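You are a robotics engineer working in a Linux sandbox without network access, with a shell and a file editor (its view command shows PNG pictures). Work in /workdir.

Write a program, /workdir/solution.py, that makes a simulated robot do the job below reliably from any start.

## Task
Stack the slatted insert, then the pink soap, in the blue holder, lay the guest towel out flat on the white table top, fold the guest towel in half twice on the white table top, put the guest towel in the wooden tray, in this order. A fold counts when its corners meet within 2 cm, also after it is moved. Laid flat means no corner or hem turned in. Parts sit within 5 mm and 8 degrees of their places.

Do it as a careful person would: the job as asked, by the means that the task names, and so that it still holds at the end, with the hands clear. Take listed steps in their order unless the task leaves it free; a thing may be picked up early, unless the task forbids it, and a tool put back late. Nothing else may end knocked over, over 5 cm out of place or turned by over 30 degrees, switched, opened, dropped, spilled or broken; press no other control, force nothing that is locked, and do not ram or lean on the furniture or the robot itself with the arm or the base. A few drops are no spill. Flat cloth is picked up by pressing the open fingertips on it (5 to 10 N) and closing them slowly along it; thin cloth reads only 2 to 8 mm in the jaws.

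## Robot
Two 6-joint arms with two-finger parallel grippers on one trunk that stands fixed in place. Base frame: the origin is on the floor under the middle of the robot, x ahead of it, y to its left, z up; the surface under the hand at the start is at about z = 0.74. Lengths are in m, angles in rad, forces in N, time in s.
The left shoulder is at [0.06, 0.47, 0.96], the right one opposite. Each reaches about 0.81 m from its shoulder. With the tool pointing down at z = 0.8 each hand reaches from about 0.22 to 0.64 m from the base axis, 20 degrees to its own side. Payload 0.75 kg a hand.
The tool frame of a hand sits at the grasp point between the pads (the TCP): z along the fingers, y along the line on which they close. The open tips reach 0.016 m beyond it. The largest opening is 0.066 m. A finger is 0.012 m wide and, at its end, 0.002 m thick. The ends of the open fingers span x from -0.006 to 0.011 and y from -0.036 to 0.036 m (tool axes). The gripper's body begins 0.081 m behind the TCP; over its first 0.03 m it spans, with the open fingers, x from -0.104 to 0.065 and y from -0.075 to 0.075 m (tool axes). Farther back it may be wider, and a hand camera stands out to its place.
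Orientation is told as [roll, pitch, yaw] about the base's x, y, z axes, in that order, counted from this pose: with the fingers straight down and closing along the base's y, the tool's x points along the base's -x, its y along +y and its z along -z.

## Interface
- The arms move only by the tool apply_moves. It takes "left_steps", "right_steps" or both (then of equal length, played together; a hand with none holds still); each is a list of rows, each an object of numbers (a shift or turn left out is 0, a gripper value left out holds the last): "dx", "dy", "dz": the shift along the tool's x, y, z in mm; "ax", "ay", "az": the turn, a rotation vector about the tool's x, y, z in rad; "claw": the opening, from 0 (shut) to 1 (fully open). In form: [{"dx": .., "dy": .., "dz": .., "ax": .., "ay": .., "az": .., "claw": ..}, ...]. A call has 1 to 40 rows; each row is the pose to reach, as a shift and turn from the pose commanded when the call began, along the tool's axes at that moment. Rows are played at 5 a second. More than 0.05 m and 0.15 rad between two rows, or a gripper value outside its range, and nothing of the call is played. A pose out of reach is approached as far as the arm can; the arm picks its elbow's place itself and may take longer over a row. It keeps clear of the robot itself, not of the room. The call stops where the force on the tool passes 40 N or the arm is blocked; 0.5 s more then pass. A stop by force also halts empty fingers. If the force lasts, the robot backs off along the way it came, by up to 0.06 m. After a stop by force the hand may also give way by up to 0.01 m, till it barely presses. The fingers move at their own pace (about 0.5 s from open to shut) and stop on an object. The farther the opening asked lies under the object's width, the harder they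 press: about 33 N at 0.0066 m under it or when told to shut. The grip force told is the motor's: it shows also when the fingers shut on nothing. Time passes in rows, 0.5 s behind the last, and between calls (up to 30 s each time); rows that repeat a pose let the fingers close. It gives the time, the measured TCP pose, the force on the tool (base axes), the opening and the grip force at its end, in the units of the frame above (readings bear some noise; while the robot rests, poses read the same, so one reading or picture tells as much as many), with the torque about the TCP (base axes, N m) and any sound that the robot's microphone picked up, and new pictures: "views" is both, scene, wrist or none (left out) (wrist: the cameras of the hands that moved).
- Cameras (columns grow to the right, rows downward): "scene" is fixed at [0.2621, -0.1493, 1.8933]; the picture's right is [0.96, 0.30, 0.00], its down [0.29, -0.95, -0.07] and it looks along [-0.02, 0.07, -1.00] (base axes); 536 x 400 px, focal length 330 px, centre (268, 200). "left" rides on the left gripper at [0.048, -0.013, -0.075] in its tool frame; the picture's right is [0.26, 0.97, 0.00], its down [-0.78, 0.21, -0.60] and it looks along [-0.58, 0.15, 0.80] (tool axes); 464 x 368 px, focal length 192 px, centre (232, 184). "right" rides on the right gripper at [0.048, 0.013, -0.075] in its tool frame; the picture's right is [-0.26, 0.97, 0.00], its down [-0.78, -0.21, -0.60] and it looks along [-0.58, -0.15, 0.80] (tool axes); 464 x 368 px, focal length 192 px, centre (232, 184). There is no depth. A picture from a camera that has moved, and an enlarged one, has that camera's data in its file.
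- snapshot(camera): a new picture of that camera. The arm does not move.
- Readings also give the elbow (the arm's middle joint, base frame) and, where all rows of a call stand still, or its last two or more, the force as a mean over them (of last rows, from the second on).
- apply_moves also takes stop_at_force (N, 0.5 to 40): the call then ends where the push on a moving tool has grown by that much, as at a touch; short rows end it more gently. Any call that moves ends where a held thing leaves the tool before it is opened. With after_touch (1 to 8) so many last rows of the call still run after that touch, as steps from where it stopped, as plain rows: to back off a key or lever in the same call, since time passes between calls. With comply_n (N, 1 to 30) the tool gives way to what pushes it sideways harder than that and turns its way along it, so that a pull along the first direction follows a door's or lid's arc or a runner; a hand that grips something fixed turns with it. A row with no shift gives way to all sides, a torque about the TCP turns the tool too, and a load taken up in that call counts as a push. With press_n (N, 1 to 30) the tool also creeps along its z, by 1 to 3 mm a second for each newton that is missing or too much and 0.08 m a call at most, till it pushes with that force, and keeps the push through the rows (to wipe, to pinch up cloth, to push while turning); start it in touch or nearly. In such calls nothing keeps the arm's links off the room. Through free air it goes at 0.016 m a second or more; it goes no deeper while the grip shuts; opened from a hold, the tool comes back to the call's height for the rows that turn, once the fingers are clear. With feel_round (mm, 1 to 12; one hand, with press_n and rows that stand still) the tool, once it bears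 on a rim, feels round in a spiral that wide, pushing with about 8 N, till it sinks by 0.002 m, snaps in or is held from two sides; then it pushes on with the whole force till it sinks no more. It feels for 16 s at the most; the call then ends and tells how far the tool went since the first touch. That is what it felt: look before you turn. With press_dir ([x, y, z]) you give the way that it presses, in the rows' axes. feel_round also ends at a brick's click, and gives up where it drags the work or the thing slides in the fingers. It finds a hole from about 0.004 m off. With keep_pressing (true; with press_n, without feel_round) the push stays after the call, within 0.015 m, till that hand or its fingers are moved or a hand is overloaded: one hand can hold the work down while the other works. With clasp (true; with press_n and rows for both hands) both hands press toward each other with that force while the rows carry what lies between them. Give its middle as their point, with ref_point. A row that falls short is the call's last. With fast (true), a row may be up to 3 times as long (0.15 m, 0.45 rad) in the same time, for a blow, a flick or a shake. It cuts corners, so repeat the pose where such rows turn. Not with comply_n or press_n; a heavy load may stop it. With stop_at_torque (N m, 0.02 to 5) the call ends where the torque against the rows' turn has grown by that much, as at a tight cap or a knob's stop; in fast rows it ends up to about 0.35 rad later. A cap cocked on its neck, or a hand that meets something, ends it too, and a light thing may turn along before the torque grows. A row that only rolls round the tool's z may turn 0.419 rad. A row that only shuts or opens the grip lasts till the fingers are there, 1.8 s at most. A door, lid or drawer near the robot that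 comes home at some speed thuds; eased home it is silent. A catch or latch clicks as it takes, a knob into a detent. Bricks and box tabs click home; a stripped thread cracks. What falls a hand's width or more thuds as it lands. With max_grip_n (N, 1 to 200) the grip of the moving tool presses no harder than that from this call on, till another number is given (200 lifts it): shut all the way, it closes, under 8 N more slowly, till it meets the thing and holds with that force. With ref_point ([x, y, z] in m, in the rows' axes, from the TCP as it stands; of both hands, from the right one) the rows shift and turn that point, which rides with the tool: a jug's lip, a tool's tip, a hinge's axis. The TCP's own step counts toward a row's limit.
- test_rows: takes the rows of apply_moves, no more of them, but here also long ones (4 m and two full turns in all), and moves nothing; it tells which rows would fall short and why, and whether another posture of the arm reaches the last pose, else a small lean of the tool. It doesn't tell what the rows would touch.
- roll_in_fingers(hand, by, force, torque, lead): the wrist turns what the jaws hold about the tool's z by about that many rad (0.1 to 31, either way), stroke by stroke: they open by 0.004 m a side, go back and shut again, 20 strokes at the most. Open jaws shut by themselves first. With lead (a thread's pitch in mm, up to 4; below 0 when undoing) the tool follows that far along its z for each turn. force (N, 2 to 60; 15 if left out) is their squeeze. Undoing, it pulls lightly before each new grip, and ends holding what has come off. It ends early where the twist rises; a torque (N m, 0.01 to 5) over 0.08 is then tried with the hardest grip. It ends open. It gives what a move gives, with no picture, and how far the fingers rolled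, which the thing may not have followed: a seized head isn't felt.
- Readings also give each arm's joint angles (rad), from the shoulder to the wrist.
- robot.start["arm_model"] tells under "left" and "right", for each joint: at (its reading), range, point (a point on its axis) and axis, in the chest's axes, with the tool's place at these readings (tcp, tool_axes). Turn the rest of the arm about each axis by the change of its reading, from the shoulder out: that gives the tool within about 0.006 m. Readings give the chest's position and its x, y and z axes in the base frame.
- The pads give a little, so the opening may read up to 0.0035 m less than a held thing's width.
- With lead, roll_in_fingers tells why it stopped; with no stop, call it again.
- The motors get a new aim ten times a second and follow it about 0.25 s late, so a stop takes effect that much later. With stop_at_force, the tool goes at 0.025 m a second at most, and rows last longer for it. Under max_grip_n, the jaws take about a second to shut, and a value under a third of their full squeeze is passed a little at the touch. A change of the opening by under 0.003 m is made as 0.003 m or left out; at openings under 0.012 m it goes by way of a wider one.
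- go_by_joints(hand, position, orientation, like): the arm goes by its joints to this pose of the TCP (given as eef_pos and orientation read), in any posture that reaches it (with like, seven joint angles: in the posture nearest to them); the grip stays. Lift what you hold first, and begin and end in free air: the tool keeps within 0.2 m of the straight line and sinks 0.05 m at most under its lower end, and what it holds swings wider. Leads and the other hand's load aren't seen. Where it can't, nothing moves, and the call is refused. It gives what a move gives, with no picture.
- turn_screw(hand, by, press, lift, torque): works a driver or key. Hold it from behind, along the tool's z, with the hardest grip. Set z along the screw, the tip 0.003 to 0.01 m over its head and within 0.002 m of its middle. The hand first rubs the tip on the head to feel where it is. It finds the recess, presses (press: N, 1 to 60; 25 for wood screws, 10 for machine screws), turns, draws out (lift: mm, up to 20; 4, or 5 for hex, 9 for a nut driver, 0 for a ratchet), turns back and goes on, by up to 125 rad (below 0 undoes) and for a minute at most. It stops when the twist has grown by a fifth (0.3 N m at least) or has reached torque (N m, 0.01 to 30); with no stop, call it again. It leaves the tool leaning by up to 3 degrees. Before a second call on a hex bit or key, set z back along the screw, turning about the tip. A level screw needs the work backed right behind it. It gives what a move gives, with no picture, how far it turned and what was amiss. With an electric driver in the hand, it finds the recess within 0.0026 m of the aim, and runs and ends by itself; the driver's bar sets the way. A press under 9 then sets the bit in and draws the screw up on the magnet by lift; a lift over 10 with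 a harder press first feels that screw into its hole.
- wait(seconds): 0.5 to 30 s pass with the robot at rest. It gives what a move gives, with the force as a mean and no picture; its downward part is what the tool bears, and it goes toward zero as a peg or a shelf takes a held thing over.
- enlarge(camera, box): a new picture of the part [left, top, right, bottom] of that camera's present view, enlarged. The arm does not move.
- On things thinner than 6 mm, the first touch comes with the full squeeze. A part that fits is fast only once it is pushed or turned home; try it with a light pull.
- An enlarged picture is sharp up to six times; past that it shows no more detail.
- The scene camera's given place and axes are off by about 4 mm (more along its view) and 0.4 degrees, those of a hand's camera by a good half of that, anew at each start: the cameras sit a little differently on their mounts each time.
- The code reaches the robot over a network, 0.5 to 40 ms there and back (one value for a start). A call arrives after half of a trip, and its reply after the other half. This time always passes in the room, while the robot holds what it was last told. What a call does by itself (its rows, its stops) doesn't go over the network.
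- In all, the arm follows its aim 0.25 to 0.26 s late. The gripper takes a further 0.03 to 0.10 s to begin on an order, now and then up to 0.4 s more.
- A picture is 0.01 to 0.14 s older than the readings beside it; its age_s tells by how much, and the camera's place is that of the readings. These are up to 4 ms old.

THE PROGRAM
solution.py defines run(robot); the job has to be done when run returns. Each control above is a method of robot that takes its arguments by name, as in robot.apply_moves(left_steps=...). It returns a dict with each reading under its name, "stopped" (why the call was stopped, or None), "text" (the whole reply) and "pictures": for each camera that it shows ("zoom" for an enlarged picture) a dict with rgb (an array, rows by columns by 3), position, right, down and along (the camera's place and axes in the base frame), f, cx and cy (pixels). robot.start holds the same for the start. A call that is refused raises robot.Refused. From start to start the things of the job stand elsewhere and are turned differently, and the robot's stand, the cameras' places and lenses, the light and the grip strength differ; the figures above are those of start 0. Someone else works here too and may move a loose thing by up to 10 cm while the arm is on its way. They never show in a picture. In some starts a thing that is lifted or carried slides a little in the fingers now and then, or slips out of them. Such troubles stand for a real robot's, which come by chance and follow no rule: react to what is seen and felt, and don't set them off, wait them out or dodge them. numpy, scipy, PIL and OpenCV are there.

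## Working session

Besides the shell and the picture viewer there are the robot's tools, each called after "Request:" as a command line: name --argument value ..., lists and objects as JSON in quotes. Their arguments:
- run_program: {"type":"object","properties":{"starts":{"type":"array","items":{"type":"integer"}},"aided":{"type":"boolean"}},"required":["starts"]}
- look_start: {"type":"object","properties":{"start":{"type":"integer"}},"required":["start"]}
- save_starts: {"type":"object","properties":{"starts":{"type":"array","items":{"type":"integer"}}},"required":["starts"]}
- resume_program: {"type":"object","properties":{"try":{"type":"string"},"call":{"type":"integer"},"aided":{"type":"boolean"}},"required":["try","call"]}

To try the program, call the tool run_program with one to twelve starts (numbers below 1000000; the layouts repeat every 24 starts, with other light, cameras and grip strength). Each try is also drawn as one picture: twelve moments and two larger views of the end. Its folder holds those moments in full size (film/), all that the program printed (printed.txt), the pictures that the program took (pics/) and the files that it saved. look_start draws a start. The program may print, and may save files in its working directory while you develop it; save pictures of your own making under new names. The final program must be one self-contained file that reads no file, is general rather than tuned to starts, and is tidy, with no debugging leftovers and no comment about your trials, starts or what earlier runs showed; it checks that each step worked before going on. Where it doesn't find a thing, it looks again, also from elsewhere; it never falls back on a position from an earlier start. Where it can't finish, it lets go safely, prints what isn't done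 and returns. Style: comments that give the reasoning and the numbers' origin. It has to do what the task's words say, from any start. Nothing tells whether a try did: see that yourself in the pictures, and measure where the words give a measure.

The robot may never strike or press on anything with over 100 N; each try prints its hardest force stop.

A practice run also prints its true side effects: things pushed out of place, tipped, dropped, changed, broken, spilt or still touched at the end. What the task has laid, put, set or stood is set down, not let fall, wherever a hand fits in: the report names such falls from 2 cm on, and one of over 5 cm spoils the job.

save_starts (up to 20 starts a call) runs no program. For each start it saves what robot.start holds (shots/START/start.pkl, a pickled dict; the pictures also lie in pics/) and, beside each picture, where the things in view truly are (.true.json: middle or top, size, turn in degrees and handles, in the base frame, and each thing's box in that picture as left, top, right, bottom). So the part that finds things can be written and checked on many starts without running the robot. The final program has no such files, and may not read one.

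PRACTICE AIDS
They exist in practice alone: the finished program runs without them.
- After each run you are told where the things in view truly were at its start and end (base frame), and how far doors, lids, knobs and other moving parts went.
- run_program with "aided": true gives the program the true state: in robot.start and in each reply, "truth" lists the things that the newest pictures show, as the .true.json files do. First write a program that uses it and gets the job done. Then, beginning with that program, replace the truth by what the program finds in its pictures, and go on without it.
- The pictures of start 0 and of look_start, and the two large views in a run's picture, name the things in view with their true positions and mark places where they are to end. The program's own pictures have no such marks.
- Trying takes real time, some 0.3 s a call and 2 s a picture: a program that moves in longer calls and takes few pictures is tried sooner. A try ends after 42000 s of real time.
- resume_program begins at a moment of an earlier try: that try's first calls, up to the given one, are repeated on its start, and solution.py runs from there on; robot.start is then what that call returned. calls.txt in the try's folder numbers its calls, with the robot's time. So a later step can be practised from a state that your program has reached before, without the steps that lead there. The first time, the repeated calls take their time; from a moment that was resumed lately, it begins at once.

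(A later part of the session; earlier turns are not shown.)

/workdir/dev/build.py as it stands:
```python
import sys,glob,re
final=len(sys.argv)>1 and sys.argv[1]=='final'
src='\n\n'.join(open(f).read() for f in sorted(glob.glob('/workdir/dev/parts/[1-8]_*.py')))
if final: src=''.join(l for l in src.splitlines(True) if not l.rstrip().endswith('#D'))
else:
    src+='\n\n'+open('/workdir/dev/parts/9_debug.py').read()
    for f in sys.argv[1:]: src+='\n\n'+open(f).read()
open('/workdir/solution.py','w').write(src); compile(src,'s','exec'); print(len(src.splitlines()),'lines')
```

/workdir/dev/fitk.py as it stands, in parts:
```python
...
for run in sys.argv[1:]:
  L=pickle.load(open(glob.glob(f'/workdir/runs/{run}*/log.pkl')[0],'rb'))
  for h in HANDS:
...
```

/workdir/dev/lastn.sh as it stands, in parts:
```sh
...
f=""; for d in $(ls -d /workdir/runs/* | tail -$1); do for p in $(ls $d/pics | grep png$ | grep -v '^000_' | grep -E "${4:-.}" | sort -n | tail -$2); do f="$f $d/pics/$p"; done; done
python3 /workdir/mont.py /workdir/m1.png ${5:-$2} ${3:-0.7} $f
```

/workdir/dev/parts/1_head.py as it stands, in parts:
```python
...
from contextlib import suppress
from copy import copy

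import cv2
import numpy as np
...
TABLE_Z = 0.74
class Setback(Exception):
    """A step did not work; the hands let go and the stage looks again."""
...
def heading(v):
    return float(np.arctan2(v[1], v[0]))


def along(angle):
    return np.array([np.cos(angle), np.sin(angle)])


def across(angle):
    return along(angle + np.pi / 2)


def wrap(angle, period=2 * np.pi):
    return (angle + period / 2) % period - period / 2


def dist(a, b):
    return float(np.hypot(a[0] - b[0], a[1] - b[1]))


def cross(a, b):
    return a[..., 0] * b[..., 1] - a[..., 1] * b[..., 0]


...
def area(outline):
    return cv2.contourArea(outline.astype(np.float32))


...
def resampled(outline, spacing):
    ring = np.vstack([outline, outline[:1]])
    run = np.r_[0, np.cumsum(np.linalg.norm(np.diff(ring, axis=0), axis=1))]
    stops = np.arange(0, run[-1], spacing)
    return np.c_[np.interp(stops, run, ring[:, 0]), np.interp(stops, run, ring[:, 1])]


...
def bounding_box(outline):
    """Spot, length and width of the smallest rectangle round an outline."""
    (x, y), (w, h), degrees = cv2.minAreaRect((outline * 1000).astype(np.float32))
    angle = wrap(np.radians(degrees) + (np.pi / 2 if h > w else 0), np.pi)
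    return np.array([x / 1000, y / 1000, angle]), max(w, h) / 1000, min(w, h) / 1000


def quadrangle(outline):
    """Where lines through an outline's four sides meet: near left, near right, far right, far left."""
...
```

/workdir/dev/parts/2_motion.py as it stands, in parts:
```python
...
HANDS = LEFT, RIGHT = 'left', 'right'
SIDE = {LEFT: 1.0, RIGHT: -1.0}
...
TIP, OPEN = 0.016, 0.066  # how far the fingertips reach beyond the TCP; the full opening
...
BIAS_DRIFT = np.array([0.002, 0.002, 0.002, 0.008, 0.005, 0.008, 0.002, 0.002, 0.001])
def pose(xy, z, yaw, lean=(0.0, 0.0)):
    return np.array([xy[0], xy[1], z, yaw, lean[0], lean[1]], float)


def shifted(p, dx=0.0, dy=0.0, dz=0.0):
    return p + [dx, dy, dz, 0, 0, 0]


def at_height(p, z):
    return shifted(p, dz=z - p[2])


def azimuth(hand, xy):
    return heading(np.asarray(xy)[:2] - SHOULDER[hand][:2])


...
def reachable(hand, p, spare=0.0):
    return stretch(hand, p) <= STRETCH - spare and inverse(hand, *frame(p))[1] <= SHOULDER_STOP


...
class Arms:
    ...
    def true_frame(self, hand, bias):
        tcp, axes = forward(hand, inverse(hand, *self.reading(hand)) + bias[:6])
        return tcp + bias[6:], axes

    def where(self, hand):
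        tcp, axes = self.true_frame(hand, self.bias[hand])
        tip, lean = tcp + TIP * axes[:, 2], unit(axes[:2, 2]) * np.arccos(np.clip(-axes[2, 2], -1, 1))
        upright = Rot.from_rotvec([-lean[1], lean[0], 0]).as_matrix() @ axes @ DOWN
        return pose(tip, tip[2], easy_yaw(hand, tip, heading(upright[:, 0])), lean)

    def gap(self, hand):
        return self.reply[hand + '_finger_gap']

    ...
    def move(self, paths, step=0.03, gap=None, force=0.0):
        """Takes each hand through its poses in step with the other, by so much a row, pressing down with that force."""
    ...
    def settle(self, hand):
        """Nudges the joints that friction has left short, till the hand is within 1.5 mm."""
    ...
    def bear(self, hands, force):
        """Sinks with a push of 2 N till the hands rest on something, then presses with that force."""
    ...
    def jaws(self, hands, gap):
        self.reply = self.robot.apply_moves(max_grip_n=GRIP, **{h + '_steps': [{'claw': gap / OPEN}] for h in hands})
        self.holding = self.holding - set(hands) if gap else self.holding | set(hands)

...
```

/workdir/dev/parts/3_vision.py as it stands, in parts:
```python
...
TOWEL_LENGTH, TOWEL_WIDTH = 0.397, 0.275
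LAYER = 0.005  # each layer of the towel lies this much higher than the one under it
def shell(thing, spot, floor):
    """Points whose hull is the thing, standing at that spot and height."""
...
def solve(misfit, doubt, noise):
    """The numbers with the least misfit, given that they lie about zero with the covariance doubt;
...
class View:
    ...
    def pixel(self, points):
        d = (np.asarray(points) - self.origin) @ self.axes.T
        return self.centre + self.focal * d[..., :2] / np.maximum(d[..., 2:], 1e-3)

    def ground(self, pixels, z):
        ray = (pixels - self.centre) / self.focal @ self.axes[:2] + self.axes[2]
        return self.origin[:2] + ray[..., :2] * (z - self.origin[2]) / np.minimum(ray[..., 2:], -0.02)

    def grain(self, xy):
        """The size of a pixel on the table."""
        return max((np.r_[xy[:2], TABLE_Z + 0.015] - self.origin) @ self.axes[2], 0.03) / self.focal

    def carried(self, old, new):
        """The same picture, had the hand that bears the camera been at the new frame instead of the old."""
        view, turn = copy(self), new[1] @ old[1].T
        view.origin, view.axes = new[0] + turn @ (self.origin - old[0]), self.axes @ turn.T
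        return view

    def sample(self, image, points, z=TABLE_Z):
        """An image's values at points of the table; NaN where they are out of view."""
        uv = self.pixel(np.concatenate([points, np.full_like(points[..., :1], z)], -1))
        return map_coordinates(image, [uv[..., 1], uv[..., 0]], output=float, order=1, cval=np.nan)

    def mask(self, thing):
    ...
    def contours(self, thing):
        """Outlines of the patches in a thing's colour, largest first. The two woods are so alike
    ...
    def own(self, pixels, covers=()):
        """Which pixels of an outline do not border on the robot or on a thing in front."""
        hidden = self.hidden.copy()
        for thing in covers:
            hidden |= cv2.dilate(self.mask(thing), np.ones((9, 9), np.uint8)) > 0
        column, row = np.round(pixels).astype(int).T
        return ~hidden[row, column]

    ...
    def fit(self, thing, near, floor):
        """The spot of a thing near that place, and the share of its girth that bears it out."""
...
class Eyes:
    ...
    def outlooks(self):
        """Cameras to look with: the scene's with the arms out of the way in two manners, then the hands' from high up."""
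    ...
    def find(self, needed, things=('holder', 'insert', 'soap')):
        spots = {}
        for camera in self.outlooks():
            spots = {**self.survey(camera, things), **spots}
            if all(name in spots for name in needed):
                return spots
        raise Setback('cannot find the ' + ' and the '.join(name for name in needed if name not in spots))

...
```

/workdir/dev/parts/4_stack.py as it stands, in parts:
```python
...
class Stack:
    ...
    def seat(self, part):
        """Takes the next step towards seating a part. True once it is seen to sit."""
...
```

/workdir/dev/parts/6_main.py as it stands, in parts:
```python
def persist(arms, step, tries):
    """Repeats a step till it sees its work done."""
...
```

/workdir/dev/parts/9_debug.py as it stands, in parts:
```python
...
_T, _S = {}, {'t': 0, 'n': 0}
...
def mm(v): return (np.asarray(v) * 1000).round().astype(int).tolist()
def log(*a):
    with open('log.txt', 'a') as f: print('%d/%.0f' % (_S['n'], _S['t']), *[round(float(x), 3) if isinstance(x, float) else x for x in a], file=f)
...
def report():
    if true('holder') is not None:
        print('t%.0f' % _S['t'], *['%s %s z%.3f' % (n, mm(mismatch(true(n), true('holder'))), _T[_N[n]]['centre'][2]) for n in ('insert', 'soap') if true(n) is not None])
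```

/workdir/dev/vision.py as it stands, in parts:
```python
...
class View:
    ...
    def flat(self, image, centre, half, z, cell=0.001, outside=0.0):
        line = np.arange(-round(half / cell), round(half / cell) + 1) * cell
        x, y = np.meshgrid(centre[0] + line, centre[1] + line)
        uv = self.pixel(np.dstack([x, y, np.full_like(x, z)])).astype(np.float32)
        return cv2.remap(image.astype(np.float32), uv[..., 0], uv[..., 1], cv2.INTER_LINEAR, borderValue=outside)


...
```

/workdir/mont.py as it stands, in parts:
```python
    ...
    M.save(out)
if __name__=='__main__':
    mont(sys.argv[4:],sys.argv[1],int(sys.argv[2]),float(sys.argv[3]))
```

```bash
cd /workdir; ls runs/093_start1; head -32 runs/093_start1/log.txt; head -48 runs/093_start21/log.txt | tail -46
cat > dev/pp.py <<'E'
import pickle,sys,glob,cv2,numpy as np
def load(run):
    d=glob.glob(f'/workdir/runs/{run}')[0]; out=[]
    with open(d+'/pics.pkl','rb') as f:
        while True:
            try: n,c,z,q=pickle.load(f)
            except EOFError: break
            q['rgb']=cv2.imdecode(q['png'],1)[...,::-1]; q['n']=n; q['cam']=c; q['zoom']=z; out.append(q)
    return out
def tile(ims,cols,scale,out='/workdir/m1.png'):
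    ims=[cv2.resize(i,None,fx=scale,fy=scale,interpolation=cv2.INTER_AREA) for i in ims]; h=max(i.shape[0] for i in ims); w=max(i.shape[1] for i in ims)
    M=np.zeros((h*((len(ims)+cols-1)//cols),w*cols,3),np.uint8)
    for k,i in enumerate(ims): M[k//cols*h:k//cols*h+i.shape[0],k%cols*w:k%cols*w+i.shape[1]]=i
    cv2.imwrite(out,M)
def bgr(q,tag=''):
    im=np.ascontiguousarray(q['rgb'][...,::-1]); cv2.putText(im,tag+str(q['n']),(4,24),0,.8,(0,255,255),2); return im
if __name__=='__main__':  # pp.py cols scale run:n,n,n run:n-n ...
    ims=[]
    for a in sys.argv[3:]:
        r,ns=a.split(':'); P=load(r.replace('s','_start'))
        for n in ns.split(','):
            k=n.rstrip('zw'); lo,hi=(k.split('-')*2)[:2]
            ims+=[bgr(q,r.split('s')[1]+':') for q in P if int(lo)<=q['n']<=int(hi) and (n[-1]!='z' or q['zoom']) and (n[-1]!='w' or q['cam']!='scene')]
    tile(ims,int(sys.argv[1]),float(sys.argv[2]))
E
```

```text
calls.txt
film
film.png
log.txt
pics
pics.pkl
printed.txt
solution.py
6/5 survey scene t [478, -324, -445] 0.99 e[1, 5, 9]
6/5 zone -0.173 0.062 0.255 0.68
10/5 survey scene h [605, 384, -176] 0.77 e[-2, 7, -1] i [486, 53, 1040] 0.80 e[-1, 5, 11] s [546, 279, -304] 0.83 e[-1, 6, 10]
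10/5 slide insert left [ 0.486  0.053  0.757 -0.775  0.143 -0.14 ] [ 0.44   0.08   0.757 -0.775  0.143 -0.14 ]
12/11   sees insert [3, -11, 0] 0.98
12/11   tie l [-2, 10, -3, -1, -16, 5] rest [0, 0]
23/23 survey scene h [605, 384, -176] 0.76 e[-2, 7, -1] i [444, 76, 1076] 0.76 e[-1, 5, 11] s [546, 279, -305] 0.83 e[-1, 6, 10]
23/23 carry insert [0.444 0.076 1.076] [ 0.605  0.384 -0.176]
25/27   sees insert [-1, -1, 7] 1.06
25/27   tie l [1, 1, 0, -4, -7, -3] rest [0, 0]
32/35   gap 0.049 z 5 [-0.8, 1.2, -0.2]
35/41   sees holder [1, 2, 9] 0.7
35/41   tie l [-1, -2, 0, -1, -4, 1] rest [0, 0]
39/44   held [1, 0, -14] 0.46
42/47   down [0, -1, 3, -2, -1, -2] 0.049
48/55 survey scene h [605, 384, -177] 0.53 e[-2, 7, -2] s [546, 279, -305] 0.83 e[-1, 6, 9]
52/59 survey scene h [605, 384, -174] 0.55 e[-2, 7, 0] s [546, 279, -305] 0.83 e[-1, 6, 9]
57/65 survey left h [608, 391, -170] 0.61 e[1, 14, 5]
62/71 survey left s [552, 284, -291] 0.88 e[5, 11, 23]
66/78 survey right
69/84 survey right
69/84 SETBACK cannot find the insert
73/88 survey scene h [605, 384, -176] 0.52 e[-2, 7, -2] s [546, 279, -304] 0.83 e[-1, 6, 10]
77/91 survey scene h [605, 384, -174] 0.56 e[-2, 7, 0] s [546, 279, -302] 0.82 e[-1, 6, 12]
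82/98 survey left h [608, 390, -170] 0.61 e[1, 13, 5]
87/104 survey left s [552, 285, -288] 0.89 e[5, 12, 26]
91/110 survey right
94/117 survey right
94/117 SETBACK cannot find the insert
98/120 survey scene h [605, 384, -176] 0.52 e[-2, 7, -2] s [546, 279, -304] 0.84 e[-1, 6, 10]
102/124 survey scene h [605, 384, -174] 0.55 e[-2, 7, 0] s [546, 279, -304] 0.82 e[-1, 6, 10]
107/130 survey left h [608, 391, -173] 0.62 e[1, 14, 1]
10/5 survey scene h [706, 223, 275] 0.85 e[4, 8, -5] i [622, 382, 807] 0.99 e[5, 8, 4] s [581, 196, -518] 0.96 e[5, 9, 6]
10/5 slide holder left [ 0.706  0.223  0.746 -0.365  0.475 -0.182] [ 0.54   0.32   0.746 -0.365  0.187 -0.071]
12/11   sees holder [-1, -9, 13] 0.84
12/11   tie l [0, 10, 2, -10, 3, -12] rest [0, 1]
25/29 survey scene h [541, 316, 498] 0.76 e[4, 9, -8] i [622, 382, 806] 1.00 e[5, 8, 4] s [581, 196, -519] 0.96 e[5, 9, 4]
25/29 carry holder [0.541 0.316 0.498] [0.58  0.48  0.275]
27/34   sees holder [-3, 1, -2] 0.69
27/34   tie l [2, -1, 0, 2, 5, -4] rest [0, 0]
35/42   gap 0.005 z 7 [-2.8, 1.3, 3.4]
37/46   !! left stopped in row 6 (left hand): the held thing left the tool; the commanded pose is now the measured one [] [0.572 0.51  0.787 0.275 0.    0.   ] [ 0.55   0.438  0.785  0.372 -0.006 -0.001]
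37/46 SETBACK the move stopped: stopped in row 6 (left hand): the held thing left the tool; the commanded pose is now the measured one
44/52 survey scene h [548, 384, 508] 0.81 e[3, 13, 90] i [644, 384, 817] 0.83 e[6, 8, 14] s [581, 196, -519] 0.96 e[5, 9, 5]
44/52 carry holder [0.548 0.384 0.508] [0.58  0.46  0.275]
46/57   sees holder [2, -6, -200] 0.26
46/57   tie l [-4, 3, -8, 42, -6, -1] rest [1, 3]
52/65   gap 0.005 z 6 [-1.3, 0.7, 4.5]
61/74   down [-1, 0, 2, -5, -3, 1] 0.005
68/82 survey scene h [582, 460, 237] 0.79 e[5, 10, -8] i [642, 385, 793] 1.00 e[5, 8, -10] s [581, 196, -520] 0.96 e[5, 9, 4]
68/82 slide insert left [ 0.642  0.385  0.757 -0.144  0.198 -0.029] [ 0.6    0.36   0.757 -0.144  0.198 -0.029]
70/88   sees insert [-7, 1, 26] 0.92
70/88   tie l [5, -2, 4, -15, 15, 12] rest [0, 1]
82/102 survey scene h [582, 460, 233] 0.79 e[5, 10, -11] i [606, 367, 835] 0.95 e[5, 9, -3] s [581, 196, -520] 0.96 e[5, 9, 4]
82/102 carry insert [0.606 0.367 0.835] [0.582 0.46  0.233]
84/107   sees insert [1, 2, 27] 1.02
84/107   tie l [-1, -2, 4, -17, -7, -10] rest [0, 1]
92/116   gap 0.049 z 7 [2.0, -0.6, -0.4]
95/120   sees holder [-2, -1, 59] 0.46
95/120   tie l [-1, 4, 2, 2, 9, -19] rest [0, 0]
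101/125   held [-2, 0, 12] 0.44
104/128   down [0, -1, 6, 3, 1, -4] 0.049
110/136 survey scene h [583, 456, 238] 0.68 e[5, 10, -7] s [581, 196, -520] 0.96 e[5, 9, 4]
114/140 survey scene h [583, 456, 235] 0.62 e[5, 10, -9] s [581, 196, -518] 0.96 e[5, 9, 5]
118/146 survey left h [584, 449, 235] 0.75 e[6, 3, -9]
122/152 survey left s [576, 189, -510] 0.91 e[0, 2, 14]
126/159 survey right
129/165 survey right
129/165 SETBACK cannot find the insert
133/169 survey scene h [583, 456, 236] 0.67 e[5, 10, -8] s [581, 196, -520] 0.96 e[5, 9, 4]
137/172 survey scene h [583, 456, 236] 0.65 e[5, 10, -9] s [581, 196, -519] 0.96 e[5, 9, 5]
141/178 survey left h [583, 449, 237] 0.76 e[5, 3, -7]
145/185 survey left s [576, 189, -506] 0.91 e[0, 2, 17]
149/191 survey right
152/197 survey right
152/197 SETBACK cannot find the insert
156/201 survey scene h [583, 456, 236] 0.65 e[5, 10, -9] s [581, 196, -520] 0.96 e[5, 9, 4]
160/204 survey scene h [583, 456, 237] 0.57 e[5, 10, -7] s [581, 196, -518] 0.96 e[5, 9, 5]
```

```bash
cd /workdir; python3 dev/pp.py 4 .7 093s21:12,27,42,46,95,101,108 093s1:35; ls runs/093_start21/film
```

```text
00_0s.png
01_11s.png
02_29s.png
03_46s.png
04_63s.png
05_82s.png
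06_102s.png
07_127s.png
08_150s.png
09_169s.png
10_201s.png
11_233s.png
```

View /workdir/m1.png

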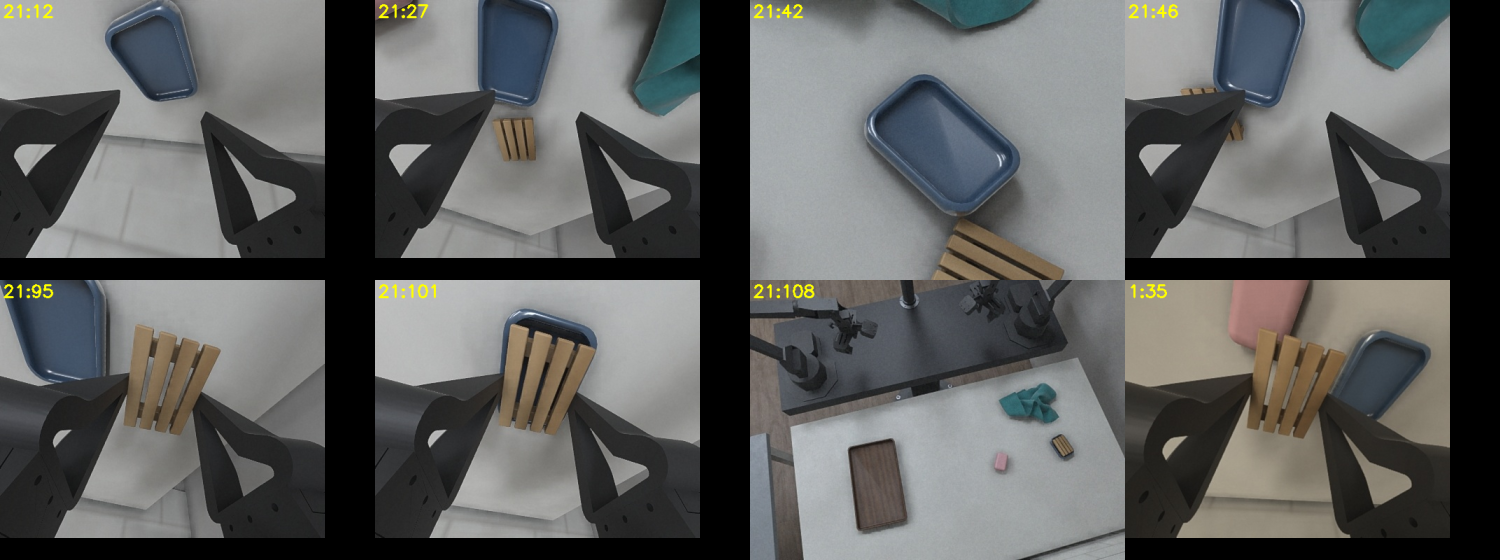

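```bash
cd /workdir/dev && cat > ed.py <<'E'
def sub(f,*pairs):
    import glob
    f=glob.glob(f'/workdir/dev/parts/{f}_*.py')[0]; s=open(f).read()
    for a,b in zip(pairs[::2],pairs[1::2]):
        if '…' in a:
            p,q=a.split('…'); assert s.count(p)==1,(s.count(p),p); i=s.index(p); j=s.index(q,i+len(p)) if q else len(s); s=s[:i]+b+s[j:]
        else:
            assert s.count(a)==1,(s.count(a),a); s=s.replace(a,b)
    open(f,'w').write(s)
E
python3 - <<'E'
from ed import sub
sub(1,"from scipy.spatial.transform","from scipy.spatial import cKDTree\nfrom scipy.spatial.transform")
sub(3,"'insert': ('soap', 'holder', 'towel')","'insert': ('soap', 'towel')",
"        if len(edge) < 20:…            def misfit(change)","        for spot in (near, near + [0, 0, np.pi / 2]) if len(edge) > 15 else ():\n",
"The spot of a thing near that place,","The spot of a thing near that spot,",
"    def tie(self, hand…",'''    def cloth(self, z, camera='scene'):
        """The towel as a camera shows it, taking its edge to lie at that height; None if it is not in view."""
        view = self.view(camera)
        for enlarged in (False, True):
            patches = [(c, view.ground(c, z)) for c in view.contours('towel')]
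            patches = [(c, o) for c, o in patches if 0.1 < o[:, 0].mean() < 0.9 and abs(o[:, 1].mean()) < 0.7]
            if not patches:
                return None
            contour, outline = max(patches, key=lambda patch: area(patch[1]))
            if not enlarged:
                middle = bounding_box(outline)[0]
                view = self.view(camera, middle, abs(contour - view.pixel(np.r_[middle[:2], z])).max() * view.grain(middle) + 0.025)
        outline = resampled(outline if cv2.contourArea(outline.astype(np.float32), True) > 0 else outline[::-1], 0.002)
        return Cloth(view, outline, view.sample(view.hidden.astype(float), outline, z) == 0, z)

    def find_cloth(self, z):
        for camera in self.outlooks():
            cloth = self.cloth(z, camera)
            if cloth and cloth.own.mean() > 0.7 and area(cloth.outline) > 0.01:
                check_cloth(cloth)  #D
                return cloth
        raise Setback('cannot find the towel')

    def tie(self, hand, view, misfit, noise):
        """Corrects an arm's bias till its camera sees an outline where the map has it (a Kalman step).
        Where no likely bias makes the two agree, it leaves the bias alone and gives False."""
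        arms, bias = self.arms, self.arms.bias[hand]
        old = arms.true_frame(hand, bias)

        def rest(change):
            return misfit(view.carried(old, arms.true_frame(hand, bias + change)))

        change, doubt = solve(rest, arms.doubt[hand] + np.diag(BIAS_DRIFT ** 2), noise)
        agreed = np.median(abs(rest(change))) < 2 * noise and dist(arms.true_frame(hand, bias + change)[0], old[0]) < 0.025
        before = arms.where(hand); arms.bias[hand] = bias + change; after = arms.where(hand); arms.bias[hand] = bias  #D
        log('  tie', hand[0], agreed, mm(after - before), 'rest', mm(np.percentile(abs(rest(change)), [50, 90])), len(rest(change)))  #D
        if agreed:
            arms.bias[hand], arms.doubt[hand] = bias + change, doubt
        return agreed

    def tie_to_thing(self, hand, thing, spot, floor=TABLE_Z):
        view = self.view(hand)
        seen, score = view.fit(thing, spot, floor)
        log('  sees', thing, seen is not None and mm(seen - spot), round(score, 2))  #D
        # Cameras and readings together err by up to 2.5 cm and 0.2 rad; more than that is the thing's own move.
        if score < 0.15 or dist(seen, spot) > 0.03 or abs(wrap(seen[2] - spot[2], np.pi)) > 0.3:
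            raise Setback(f'the {thing} is not where it was')
        points, edge = shell(thing, spot, floor), view.edge(thing, seen)
        self.tie(hand, view, lambda v: v.misfit(points, edge), 0.0005 + view.grain(spot) / 2)

    def tie_to_cloth(self, hand, cloth, xy):
        """Goes by the towel's edge within 9 cm of the place that is to be touched."""
        view, outline = self.view(hand), cloth.outline
        tree, sides = cKDTree(outline), np.roll(outline, -2, 0) - np.roll(outline, 2, 0)
        sides /= np.maximum(np.linalg.norm(sides, axis=1, keepdims=True), 1e-9)
        edge = np.vstack(view.contours('towel') + [np.zeros((0, 2))])[::3]
        seen = view.ground(edge, cloth.z)
        edge = edge[view.own(edge) & (np.linalg.norm(seen - xy[:2], axis=1) < 0.09) & cloth.own[tree.query(seen)[1]]]

        def misfit(v):
            points = v.ground(edge, cloth.z)
            nearest = tree.query(points)[1]
            return cross(points - outline[nearest], sides[nearest])

        agreed = len(edge) > 20 and self.tie(hand, view, misfit, 0.0015)
        if not agreed and not view.sample(view.mask('towel'), xy[None, :2], cloth.z) > 0:
            raise Setback('the towel is not where it was')
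''',
"# A profile lists","Cloth = namedtuple('Cloth', 'view outline own z')  # the outline runs anticlockwise, a point every 2 mm\n# A profile lists")
sub(4,"at_height(shifted(p, *along(p[3]) * 0.02 - p[4:] * 0.05), floor + 0.065)","at_height(shifted(p, *-p[4:] * 0.05), floor + 0.065)",
"(0.09 if np.nansum(heap) > 2 else 0.04)","(0.09 if np.nansum(heap) > 2 else 0.05 if thing == 'holder' else 0.04)",
"*aside + along(place[3]) * 0.01","*aside - along(place[3]) * 0.01",
"        if seat:\n            held…        arms.move({LEFT: shifted(place, dz=0.002)}",'''        if seat:  # the part may have slid in the fingers
            hand = arms.where(LEFT)
            held, score = self.eyes.view(LEFT).fit(thing, hand[[0, 1, 3]], seat + hand[2] - place[2])
            log('  held', held is not None and mm(np.r_[held[:2] - hand[:2], wrap(held[2] - hand[3], np.pi)]), round(score, 2))  #D
            if score > 0.3 and dist(held, hand) < 0.025:
                place = shifted(place, *hand[:2] - held[:2])
                arms.move({LEFT: shifted(place, dz=0.012)}, step=0.005)
                arms.settle(LEFT)
''')
E
cat > parts/5_towel.py <<'E'
# ------------------------------------------------------------------ the towel

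Tip = namedtuple('Tip', 'xy inward angle')
HALF_SPAN = 0.185  # of the hands on a long side: taut enough to hang flat, and too slack to draw a ridge in the hem
CORNER_DEPTH = 0.017  # a pinch nearer to the corner loses it, a deeper one leaves a kink


def tips(cloth):
    """The corners of an outline that are sharper than 115 degrees, judged over 25 mm to either side."""
    outline = cloth.outline
    back, ahead = np.roll(outline, 12, 0) - outline, np.roll(outline, -12, 0) - outline
    angles = np.arctan2(cross(ahead, back), np.sum(ahead * back, 1)) % (2 * np.pi)
    sharpest = np.min([np.roll(angles, k) for k in range(-12, 13)], 0)
    return [Tip(outline[k], heading(ahead[k]) + angles[k] / 2, angles[k])
            for k in np.flatnonzero((angles == sharpest) & (angles < 2.0))]


def hem_between(cloth, a, b):
    """The share of the way from a to b along which the picture shows an edge, bowed by up to 2 cm."""
    share, normal = np.linspace(0.08, 0.92, 40)[:, None], across(heading(b - a))
    bows, skews = np.meshgrid(np.arange(-0.02, 0.021, 0.002), np.arange(-0.016, 0.017, 0.004))
    offsets = 4 * share * (1 - share) * (bows.reshape(-1, 1, 1) + skews.reshape(-1, 1, 1) * (2 * share - 1))
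    lines = a + share * (b - a) + offsets * normal
    light = [cloth.view.sample(cloth.view.light, lines + normal * side, cloth.z) for side in (-0.003, 0, 0.003)]
    return np.nan_to_num(np.minimum(np.ptp(light, axis=0) / 0.12, 1)).mean(1).max()


def lies_flat(cloth):
    """Whether the outline is the whole rectangle: full in area, with no side short and no corner missing."""
    corners = quadrangle(cloth.outline)
    sides = np.linalg.norm(np.roll(corners, -1, 0) - corners, axis=1)
    missing = cKDTree(cloth.outline).query(corners)[0]
    log('  flat?', area(cloth.outline) / TOWEL_LENGTH / TOWEL_WIDTH, mm(sides), mm(missing))  #D
    return (area(cloth.outline) > 0.96 * TOWEL_LENGTH * TOWEL_WIDTH and missing.max() < 0.010 and
            np.all(sides > np.tile([TOWEL_LENGTH, TOWEL_WIDTH], 2) - 0.012))


def pinching_pose(hand, tip):
    """Front towards the cloth, closing across the corner. Both fingertips must stay on the table, so
    for more reach the hand may only lean forward, turning away from its shoulder where that is not enough."""
    xy = tip.xy + along(tip.inward) * CORNER_DEPTH
    out = azimuth(hand, xy)
    for twist in np.linspace(np.clip(wrap(tip.inward - out), -2.7, 2.7), 0, 20) if xy[0] > 0.24 else ():
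        for lean in np.arange(0, 0.7, 0.05):
            p = pose(xy, TABLE_Z, out + twist, along(out + twist) * lean)
            if reachable(hand, p):
                return p if abs(wrap(p[3] - tip.inward)) < 0.75 else None
    return None


def shovel_pose(xy, z, way):
    """Wide open and leaning by 0.85 rad, one finger over the other, with the lower fingertip at that place."""
    lean, half = 0.85, OPEN / 2 + 0.002
    return pose(xy + along(way) * half * np.cos(lean), z + half * np.sin(lean), way - np.pi / 2, along(way) * lean)


class Towel:
    """Spreads, folds and stows the towel. It is worked with its long sides along y, where both hands reach it."""

    def __init__(self, arms, eyes):
        self.arms, self.eyes = arms, eyes
        self.tray = eyes.find(['tray'], ['tray'])['tray']
        self.middle = max(shell('tray', self.tray, 0)[:, 1].max() + TOWEL_LENGTH / 2 + 0.03, 0.0)
        self.near = max(0.255, eyes.near_edge + 0.012)  # nearer than that, the grippers would meet the robot's platform
        self.last_held = None
        log('zone', self.middle, self.near, eyes.left_edge)  #D

    def needs(self, xy, slack=0.0):
        """Whether a holder at that place would be in the way of the flat towel, or of the towel drawn to the left."""
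        reach = 0.055 - slack
        return xy[0] - reach < (self.near + 0.30 if xy[1] - reach < self.middle + 0.25 else 0.51)

    def sight_tray(self):
        """Ties the right hand to the map by the tray, from two sides, as cloth is too vague for a first tie."""
        self.tray = self.eyes.find(['tray'], ['tray'])['tray']
        for yaw, back in ((0.0, 0.10), (1.6, 0.0)):
            p = pose(self.tray[:2] - along(wrap(self.tray[2], np.pi)) * 0.09 - along(yaw) * back * 0, 0.87, yaw)
            self.arms.move({RIGHT: [at_height(p, 0.93), p]})
            self.eyes.tie_to_thing(RIGHT, 'tray', self.tray)
        return True

    def approach(self, cloth, poses, gap):
        arms = self.arms
        arms.move({h: [at_height(p, max(min(arms.aim[h][2], 0.90), 0.83)), shifted(p, *-p[4:] * 0.05, 0.06)]
                   for h, p in poses.items()}, gap=gap)
        for h, p in poses.items():
            self.eyes.tie_to_cloth(h, cloth, p)

    def pinch(self, cloth, poses, least=0.0015):
        """Presses the open fingertips down with 6 N, closes them, and makes sure that they hold so much cloth."""
        arms = self.arms
        self.approach(cloth, poses, 0.059)
        arms.move({h: shifted(p, dz=0.03) for h, p in poses.items()}, step=0.015)
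        arms.move({h: shifted(p, dz=0.007 + 0.011 * np.linalg.norm(p[4:])) for h, p in poses.items()}, step=0.005)
        arms.bear(poses, 6.0)
        log('  pinch', *[(h[0], mm(p), mm(arms.where(h) - p)[:3], arms.reply[h + '_contact_force'][2]) for h, p in poses.items()])  #D
        arms.jaws(poses, 0.0)
        arms.move({h: shifted(arms.aim[h], dz=0.02) for h in poses}, step=0.01)
        log('  gaps', mm([arms.gap(h) * 10 for h in poses]))  #D
        if any(arms.gap(h) < least for h in poses):
            raise Setback('the pinch did not take the cloth')

    def abreast(self, path, toe, half=HALF_SPAN):
        """Takes both hands side by side through some (x, z), their fronts turned inward by toe."""
        self.arms.move({h: [pose([x, self.middle + half * SIDE[h]], z, -toe * SIDE[h]) for x, z in path] for h in HANDS})

    def release(self):
        arms, hands = self.arms, sorted(self.arms.holding)
        self.last_held = np.mean([arms.aim[h][:2] for h in hands], 0)
        arms.jaws(hands, 0.04)
        arms.move({h: shifted(arms.aim[h], dz=0.04) for h in hands}, step=0.01)

    def long_side(self, cloth):
        """Pinching poses for two corners with a whole long hem showing between them, or None."""
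        best, found = None, sorted(tips(cloth), key=lambda tip: -tip.xy[1])
        whole_width = bounding_box(cloth.outline)[2] > TOWEL_WIDTH - 0.01
        for a, b in combinations(found, 2):
            if abs(dist(a.xy, b.xy) - TOWEL_LENGTH + 0.01) > 0.025 or a.xy[1] - b.xy[1] < 0.2:
                continue
            poses = {LEFT: pinching_pose(LEFT, a), RIGHT: pinching_pose(RIGHT, b)}
            score = hem_between(cloth, a.xy, b.xy)
            log('  pair', mm(a.xy), mm(b.xy), mm(dist(a.xy, b.xy)), a.angle, b.angle, score, [p is not None for p in poses.values()])  #D
            if score > 0.6 and all(p is not None for p in poses.values()):
                if self.last_held is not None and area(cloth.outline) > 0.8 * TOWEL_LENGTH * TOWEL_WIDTH:
                    score += 0.2 * ((dist((a.xy + b.xy) / 2, self.last_held) > 0.1) == whole_width)
                if best is None or score > best[0]:
                    best = score, poses
        return best and best[1]

    def lay_out(self, cloth, poses):
        """Hangs the towel from a long side and draws it onto the table, the way in which it trails behind the hands."""
        side = across(heading(poses[RIGHT] - poses[LEFT])) @ sum(along(p[3]) for p in poses.values())
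        self.pinch(cloth, poses)
        path = [(0.265, 1.02), (0.265, 0.99), (0.145, 0.94), (0.01, 0.77), (0.0, 0.752)]
        if side > 0:
            self.abreast([(self.near + x, z) for x, z in [(0.18, 0.92)] + path], np.pi / 4)
        else:
            self.abreast([(self.near + 0.275 - x, z) for x, z in path], 3 * np.pi / 4)
        self.release()

    def draw_out(self, cloth):
        """Hangs the towel from one tip and draws it along the table. What trails last is a true corner; if the
        held tip is one too, the two span the diagonal, and laying that out bares the other two corners."""
        arms, middle = self.arms, cloth.outline.mean(0)
        away_from = middle if self.last_held is None else self.last_held
        found = sorted(tips(cloth), key=lambda tip: -dist(tip.xy, away_from))
        for hand in HANDS:
            poses = (pinching_pose(hand, tip) for tip in found + [Tip(middle, azimuth(hand, middle), 0)])
            p = next((p for p in poses if p is not None), None)
            if p is not None:
                break
        else:
            raise Setback('the towel is out of reach')
        self.last_held = p[:2]
        self.pinch(cloth, {hand: p})
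        if hand == RIGHT:  # it can only bring the towel over to the left hand
            arms.move({RIGHT: [pose(p, 1.25, 1.2), pose([0.34, 0.0], 1.25, 1.2), pose([0.36, 0.16], 0.79, 1.2)]})
            return self.release()
        arms.move({LEFT: [pose((p[:2] + middle) / 2, 1.05, (p[3] - np.pi / 2) / 2), pose([0.34, 0.10], 1.25, -np.pi / 2)] +
                   [pose(xy, z, -np.pi / 2) for *xy, z in ((0.32, -0.11, 1.25), (0.32, -0.11, 1.22), (0.35, 0.12, 1.06), (0.39, 0.44, 0.80))]})
        cloth = self.eyes.cloth(TABLE_Z + LAYER)
        tail = min(tips(cloth), key=lambda tip: tip.xy[1], default=None) if cloth else None
        span = dist(tail.xy, arms.aim[LEFT]) if tail else 0.0
        check_cloth(cloth); log('  span', span, tail)  #D
        p = pinching_pose(RIGHT, tail) if span > 0.43 else None
        if p is None:
            arms.move({LEFT: at_height(arms.aim[LEFT], 0.765)}, step=0.01)
        else:
            self.pinch(cloth, {RIGHT: p})
            self.abreast([(self.near + x, z) for x, z in ((0.06, 1.03), (0.025, 0.99), (0.145, 0.90), (0.26, 0.775), (0.265, 0.755))],
                         np.pi / 2, min(span - 0.015, 0.44) / 2)
        return self.release()

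    def spread(self):
        """Takes the next step towards a flat towel. True once it is seen to lie flat."""
        cloth = self.eyes.find_cloth(TABLE_Z + LAYER)
        if lies_flat(cloth):
            return True
        poses = self.long_side(cloth)
        if poses:
            self.lay_out(cloth, poses)
        else:
            self.draw_out(cloth)
        return False
E
python3 - <<'E'
from ed import sub
sub(1,"from copy import copy\n","from copy import copy\nfrom itertools import combinations\n")
sub(6,"    print(persist(arms, lambda: stack.seat('insert')…","""    if persist(arms, lambda: stack.seat('insert'), 8) and persist(arms, lambda: stack.seat('soap'), 8):
        report()
        persist(arms, towel.sight_tray, 2)
        print('flat', persist(arms, towel.spread, 5))
        print('home', persist(arms, stack.bring_home, 3))
    report()
""")
open('parts/9_debug.py','a').write('''def check_cloth(c):
    t = _T.get('guest towel')
    if c: log('cloth', area(c.outline) / TOWEL_LENGTH / TOWEL_WIDTH, mm(bounding_box(c.outline)[0]), mm(bounding_box(c.outline)[1:]), *([] if t is None else ['TRUE', t.get('lies_open'), mm(t['own_corners'])]))
''')
E
python3 build.py
```

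```text
1056 lines
```

Request:
run_program --starts '[0,15]' --aided true

```text
start 0: the program ran to its end; ended at 324 s after 217 calls; force stops 0; side effects: none; picture: runs/094_start0/film.png
truly, at the start (base frame, m): soap holder middle [0.478, 0.13, 0.748], turned -152.0 degrees; slatted insert middle [0.543, 0.295, 0.748], turned 73.0 degrees; guest soap middle [0.577, 0.018, 0.753], turned -148.0 degrees; guest towel middle [0.325, 0.183, 0.761], its own corners [[0.334, 0.283, 0.743], [0.277, 0.161, 0.743], [0.27, 0.124, 0.796], [0.417, 0.272, 0.743]], 27% lying open; white table top top [0.52, -0.12, 0.74], turned -90.0 degrees; towel tray top [0.375, -0.436, 0.746], turned -82.0 degrees; wooden tray middle [0.375, -0.436, 0.751], turned -82.0 degrees
truly, at the end (base frame, m): soap holder middle [0.6, 0.396, 0.748], turned -152.0 degrees; slatted insert middle [0.602, 0.396, 0.754], turned -152.0 degrees; guest soap middle [0.599, 0.395, 0.776], turned -151.0 degrees; guest towel middle [0.469, -0.033, 0.75], its own corners [[0.509, -0.241, 0.744], [0.349, 0.061, 0.747], [0.525, 0.193, 0.743], [0.543, -0.19, 0.766]], 46% lying open; white table top top [0.52, -0.12, 0.74], turned -90.0 degrees; towel tray top [0.375, -0.436, 0.746], turned -82.0 degrees; wooden tray middle [0.375, -0.436, 0.751], turned -82.0 degrees
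t135 insert [2, 0] z0.754 soap [1, 17] z0.776
Setback: the pinch did not take the cloth
flat False
Setback: the holder is not where it was
Setback: the holder is not where it was
Setback: the holder is not where it was
home False
t324 insert [2, 0] z0.754 soap [1, 17] z0.776

start 15: the program ran to its end; ended at 380 s after 250 calls; force stops 0; side effects: none; picture: runs/094_start15/film.png
truly, at the start (base frame, m): soap holder middle [0.584, 0.303, 0.748], turned 10.0 degrees; slatted insert middle [0.502, 0.54, 0.748], turned -108.0 degrees; guest soap middle [0.566, 0.062, 0.753], turned 141.0 degrees; guest towel middle [0.363, 0.311, 0.761], its own corners [[0.356, 0.411, 0.743], [0.321, 0.282, 0.743], [0.313, 0.253, 0.793], [0.448, 0.411, 0.743]], 26% lying open; white table top top [0.57, 0.03, 0.74], turned -90.0 degrees; towel tray top [0.497, -0.204, 0.746], turned -78.0 degrees; wooden tray middle [0.497, -0.204, 0.751], turned -78.0 degrees
truly, at the end (base frame, m): soap holder middle [0.573, 0.369, 0.748], turned 3.0 degrees; slatted insert middle [0.579, 0.367, 0.754], turned -176.0 degrees; guest soap middle [0.589, 0.366, 0.776], turned -174.0 degrees; guest towel middle [0.458, 0.149, 0.749], its own corners [[0.331, 0.225, 0.748], [0.534, -0.079, 0.743], [0.453, 0.064, 0.743], [0.513, 0.38, 0.76]], 51% lying open; white table top top [0.57, 0.03, 0.74], turned -90.0 degrees; towel tray top [0.497, -0.204, 0.746], turned -78.0 degrees
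Setback: the jaws did not close on the holder
t138 insert [1, 0] z0.754 soap [2, 0] z0.776
Setback: the pinch did not take the cloth
Setback: row 15 steps farther than a row can; nothing moved
flat False
Setback: the holder is not where it was
Setback: the holder is not where it was
Setback: the holder is not where it was
home False
t380 insert [6, 17] z0.754 soap [16, 52] z0.776
```

```bash
cd /workdir; awk -F/ '$1>=112' runs/094_start0/log.txt | cut -c1-220
```

```text
113/139   sees tray [-1, -12, -4] 0.63
113/139   tie r True [1, 7, 3, 8, -3, 28] rest [0, 0] 66
115/144   sees tray [1, -2, -3] 0.44
115/144   tie r True [0, 2, 0, 0, -3, 2] rest [0, 0] 44
118/147 cloth 0.26 [346, 196, -1534] [250, 173] TRUE 0.27 [[334, 283, 743], [277, 161, 743], [270, 124, 796], [417, 272, 743]]
118/147   flat? 0.26 [295, 200, 106, 167] [31, 40, 35, 4]
120/152   tie l True [0, 1, 0, -1, 0, 2] rest [0, 1] 46
125/157   pinch ('l', [281, 81, 740, 833, 0, 0], [1, 3, 0], 6.3)
127/162   gaps [69]
131/175 cloth 0.474 [375, 233, 1222] [420, 164] TRUE 0.49 [[332, 21, 743], [376, 353, 743], [405, 413, 819], [393, 76, 748]]
131/175   span 0.418 Tip(xy=array([0.331, 0.026]), inward=np.float64(1.7396989286331637), angle=np.float64(1.7401711735074552))
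137/183 cloth 0.516 [378, 247, 1240] [449, 167] TRUE 0.54 [[332, 21, 743], [376, 352, 743], [417, 466, 743], [393, 76, 748]]
137/183   flat? 0.516 [542, 186, 263, 217] [47, 75, 1, 22]
137/183   pair [372, 482] [238, 93] 412 1.604 1.77 1.0 [True, True]
137/183   pair [372, 482] [393, 84] 399 1.604 1.861 0.597 [True, True]
137/183   pair [459, 419] [238, 93] 393 1.936 1.77 0.489 [True, True]
139/188   tie l True [-3, -2, -2, 8, -9, -3] rest [1, 4] 51
140/188   tie r True [5, -2, -1, 7, -3, -2] rest [0, 1] 46
144/192   !! right None ["row 1 (row 1: the arm would meet the robot's body; short by 0.003 m and 0.0 rad)"] [0.255 0.097 0.743 0.233 0.146 0.035] [0.255 0.096 0.743 0.226 0.144 0.035]
145/193   !! right None ["row 1 (row 1: the arm would meet the robot's body; short by 0.01 m and 0.017 rad)"] [0.255 0.096 0.742 0.226 0.144 0.035] [0.255 0.096 0.743 0.226 0.144 0.035]
146/193   !! right None ["row 1 (row 1: the arm would meet the robot's body; short by 0.013 m and 0.035 rad)"] [0.255 0.096 0.743 0.226 0.144 0.035] [0.255 0.096 0.743 0.226 0.144 0.035]
146/193   pinch ('l', [381, 468, 740, -1022, 0, 0], [-4, 1, 0], 10.9) ('r', [255, 97, 740, 233, 146, 35], [0, -1, 3], 1.2)
148/199   gaps [17, 26]
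155/212 cloth 0.551 [343, -10, 1570] [440, 184] TRUE 0.57 [[350, -236, 743], [397, 136, 743], [293, 207, 743], [402, -168, 748]]
155/212   flat? 0.551 [472, 178, 301, 178] [4, 61, 5, 1]
155/212   pair [253, 199] [402, -163] 391 1.605 1.86 0.376 [True, True]
155/212   pair [253, 199] [252, -193] 393 1.605 1.751 1.0 [True, True]
155/212   pair [429, 151] [252, -193] 387 1.96 1.751 0.373 [True, True]
155/212   pair [429, 151] [348, -230] 390 1.96 1.805 0.534 [True, True]
157/215   tie l True [1, 0, -1, -12, 2, -1] rest [1, 2] 56
158/215   tie r True [-1, -1, 0, 2, 0, -1] rest [0, 1] 39
163/220   pinch ('l', [267, 190, 740, -545, 0, 0], [-1, 4, -3], 15.0) ('r', [266, -184, 740, 596, 0, 0], [0, -3, 1], 9.8)
165/227   gaps [10, 33]
165/227 SETBACK the pinch did not take the cloth
171/233 cloth 0.551 [344, -11, 1543] [445, 176] TRUE 0.57 [[350, -240, 743], [399, 134, 743], [305, 209, 743], [403, -172, 748]]
171/233   flat? 0.551 [487, 182, 302, 178] [6, 67, 1, 1]
171/233   pair [306, 211] [402, -166] 389 1.995 1.839 1.0 [True, True]
171/233   pair [264, 206] [402, -166] 397 1.561 1.839 0.522 [True, True]
171/233   pair [264, 206] [252, -199] 406 1.561 1.787 1.0 [True, True]
171/233   pair [432, 147] [252, -199] 391 1.903 1.787 0.368 [True, True]
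171/233   pair [432, 147] [347, -234] 390 1.903 1.846 0.561 [True, True]
173/237   tie l True [-1, -1, -2, -9, 5, 1] rest [1, 3] 81
174/237   tie r True [0, 0, 1, -5, -1, 0] rest [1, 17] 88
179/243   pinch ('l', [298, 196, 740, -2050, 0, 0], [-1, 1, -1], 11.4) ('r', [388, -157, 740, 2618, 0, 0], [0, -2, 4], 4.8)
181/248   gaps [40, 43]
187/261 cloth 0.439 [454, -22, -1517] [439, 177] TRUE 0.45 [[499, -245, 743], [360, 59, 747], [531, 192, 743], [549, -192, 753]]
187/261   flat? 0.439 [258, 147, 482, 203] [7, 2, 48, 21]
187/261   pair [530, 196] [551, -186] 382 1.762 1.75 0.994 [True, True]
189/266   tie l True [-1, 0, -3, 4, -1, 3] rest [0, 4] 70
190/266   tie r True [3, -1, 5, -23, 10, -8] rest [1, 9] 85
196/272   pinch ('l', [518, 184, 740, -2394, 0, 0], [-2, 2, -6], 8.0) ('r', [538, -176, 740, 2512, 0, 0], [1, -1, 8], 4.8)
198/278   gaps [23, 26]
204/291 survey scene h [600, 401, 486] 0.53 e[0, 5, -3] s [599, 400, 512] 1.00 e[0, 5, 5]
204/291 push [0.6   0.401 0.486] [0.478 0.135 0.491] [ 0.621  0.449  0.748 -1.656 -0.03  -0.349] 0.046
206/297   sees holder False 0.0
206/297 SETBACK the holder is not where it was
209/302 survey scene h [600, 401, 486] 0.51 e[0, 5, -3] s [599, 400, 511] 1.00 e[0, 5, 5]
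209/302 push [0.6   0.401 0.486] [0.478 0.135 0.491] [ 0.621  0.449  0.748 -1.655 -0.029 -0.349] 0.046
211/308   sees holder False 0.0
211/308 SETBACK the holder is not where it was
214/313 survey scene h [600, 401, 487] 0.50 e[0, 5, -2] s [599, 400, 512] 1.00 e[0, 5, 6]
214/313 push [0.6   0.401 0.487] [0.478 0.135 0.491] [ 0.621  0.449  0.748 -1.654 -0.029 -0.349] 0.046
216/319   sees holder False 0.0
216/319 SETBACK the holder is not where it was
```

```bash
cd /workdir; grep -v -E "tie|flat\?|sees" runs/094_start15/log.txt | cut -c1-170 | sed -n '3,12p;30,75p'; python3 dev/pp.py 5 .7 094s0:118,131,137,155,187,206 094s15:120-230z
```

```text
10/5 survey scene h [587, 321, 172] 0.75 e[3, 18, -3] i [505, 560, 1262] 0.80 e[3, 20, 5] s [569, 78, -689] 0.73 e[3, 16, -8]
10/5 carry holder [0.587 0.321 0.172] [0.62  0.38  0.172]
21/19   gap 0.0 z 5 [4.2, -1.9, -1.9]
21/19 SETBACK the jaws did not close on the holder
27/26 survey scene h [660, 373, 183] 0.77 e[4, 18, -9] i [505, 560, 1261] 0.80 e[3, 20, 5] s [569, 78, -689] 0.73 e[3, 16, -9]
27/26 slide holder left [ 0.66   0.373  0.746 -0.161  0.197 -0.032] [ 0.6    0.38   0.746 -0.161  0.197 -0.032]
41/46 survey scene h [602, 381, 183] 0.76 e[3, 18, -9] i [505, 560, 1262] 0.80 e[3, 20, 6] s [569, 78, -690] 0.73 e[3, 16, -9]
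41/46 carry insert [0.505 0.56  1.262] [0.602 0.381 0.183]
51/62   gap 0.049 z 5 [-0.1, -0.7, 0.2]
59/70   held [-1, -1, 11] 0.61
145/188   pair [389, 462] [280, 110] 369 1.986 1.735 0.421 [True, True]
152/200   pinch ('l', [348, 45, 740, 1725, 0, 0], [0, 4, -1], 9.3)
154/206   gaps [31]
158/221 cloth 0.525 [355, 225, -1237] [404, 206] TRUE 0.56 [[388, 438, 818], [376, 53, 748], [339, -7, 753], [378, 214, 743]]
158/221   span 0.433 Tip(xy=array([0.34, 0.01]), inward=np.float64(1.1302172834885258), angle=np.float64(1.717998380484512))
164/230   pinch ('r', [347, 26, 740, 1130, 0, 0], [1, -3, 4], 7.3)
166/235   gaps [37]
172/248 cloth 0.429 [449, 168, 1469] [450, 186] TRUE 0.45 [[532, 369, 743], [485, 2, 758], [506, -80, 760], [360, 237, 743]]
178/257   pinch ('l', [527, 370, 740, -2008, 0, 0], [1, 2, 16], 4.9)
180/262   gaps [0]
180/262 SETBACK the pinch did not take the cloth
184/267 cloth 0.425 [449, 167, 1485] [450, 183] TRUE 0.44 [[518, 369, 743], [485, 2, 758], [506, -80, 761], [360, 237, 743]]
192/277   pinch ('l', [381, 249, 740, -187, 0, 0], [-2, 5, -4], 13.3)
194/282   gaps [41]
198/294 cloth 0.547 [369, 210, 1384] [461, 200] TRUE 0.56 [[360, 226, 743], [313, -32, 748], [384, 121, 743], [384, 434, 806]]
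198/294   span 0.46 Tip(xy=array([ 0.314, -0.014]), inward=np.float64(1.4802179087813223), angle=np.float64(1.7771733613234661))
204/302   pinch ('r', [315, 3, 740, 1480, 0, 0], [0, -1, 4], 9.5)
206/308   gaps [24]
219/330 cloth 0.406 [457, 155, -1307] [354, 190] TRUE 0.51 [[335, 228, 743], [534, -79, 743], [453, 64, 743], [514, 375, 773]]
227/338   pinch ('l', [354, 233, 740, -137, 0, 0], [-5, 0, -5], 7.1)
229/344   gaps [27]
229/344 SETBACK row 15 steps farther than a row can; nothing moved
235/349 survey scene h [575, 387, 48] 0.60 e[2, 18, -4] i [582, 384, 67] 0.48 e[3, 17, -3] s [593, 384, 99] 0.92 e[4, 18, -6]
235/349 push [0.575 0.387 0.048] [0.587 0.321 0.172] [ 0.567  0.438  0.748 -1.523  0.017 -0.35 ] 0.044
237/355 SETBACK the holder is not where it was
241/360 survey scene h [575, 387, 47] 0.60 e[2, 18, -6] i [582, 384, 66] 0.45 e[3, 17, -4] s [593, 384, 101] 0.90 e[4, 18, -4]
241/360 push [0.575 0.387 0.047] [0.587 0.321 0.172] [ 0.567  0.438  0.748 -1.524  0.016 -0.35 ] 0.044
243/365 SETBACK the holder is not where it was
246/370 survey scene h [575, 387, 47] 0.61 e[2, 18, -6] i [582, 385, 66] 0.44 e[3, 18, -4] s [593, 384, 98] 0.90 e[4, 18, -7]
246/370 push [0.575 0.387 0.047] [0.587 0.321 0.172] [ 0.567  0.438  0.748 -1.524  0.016 -0.35 ] 0.044
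248/375 SETBACK the holder is not where it was
```

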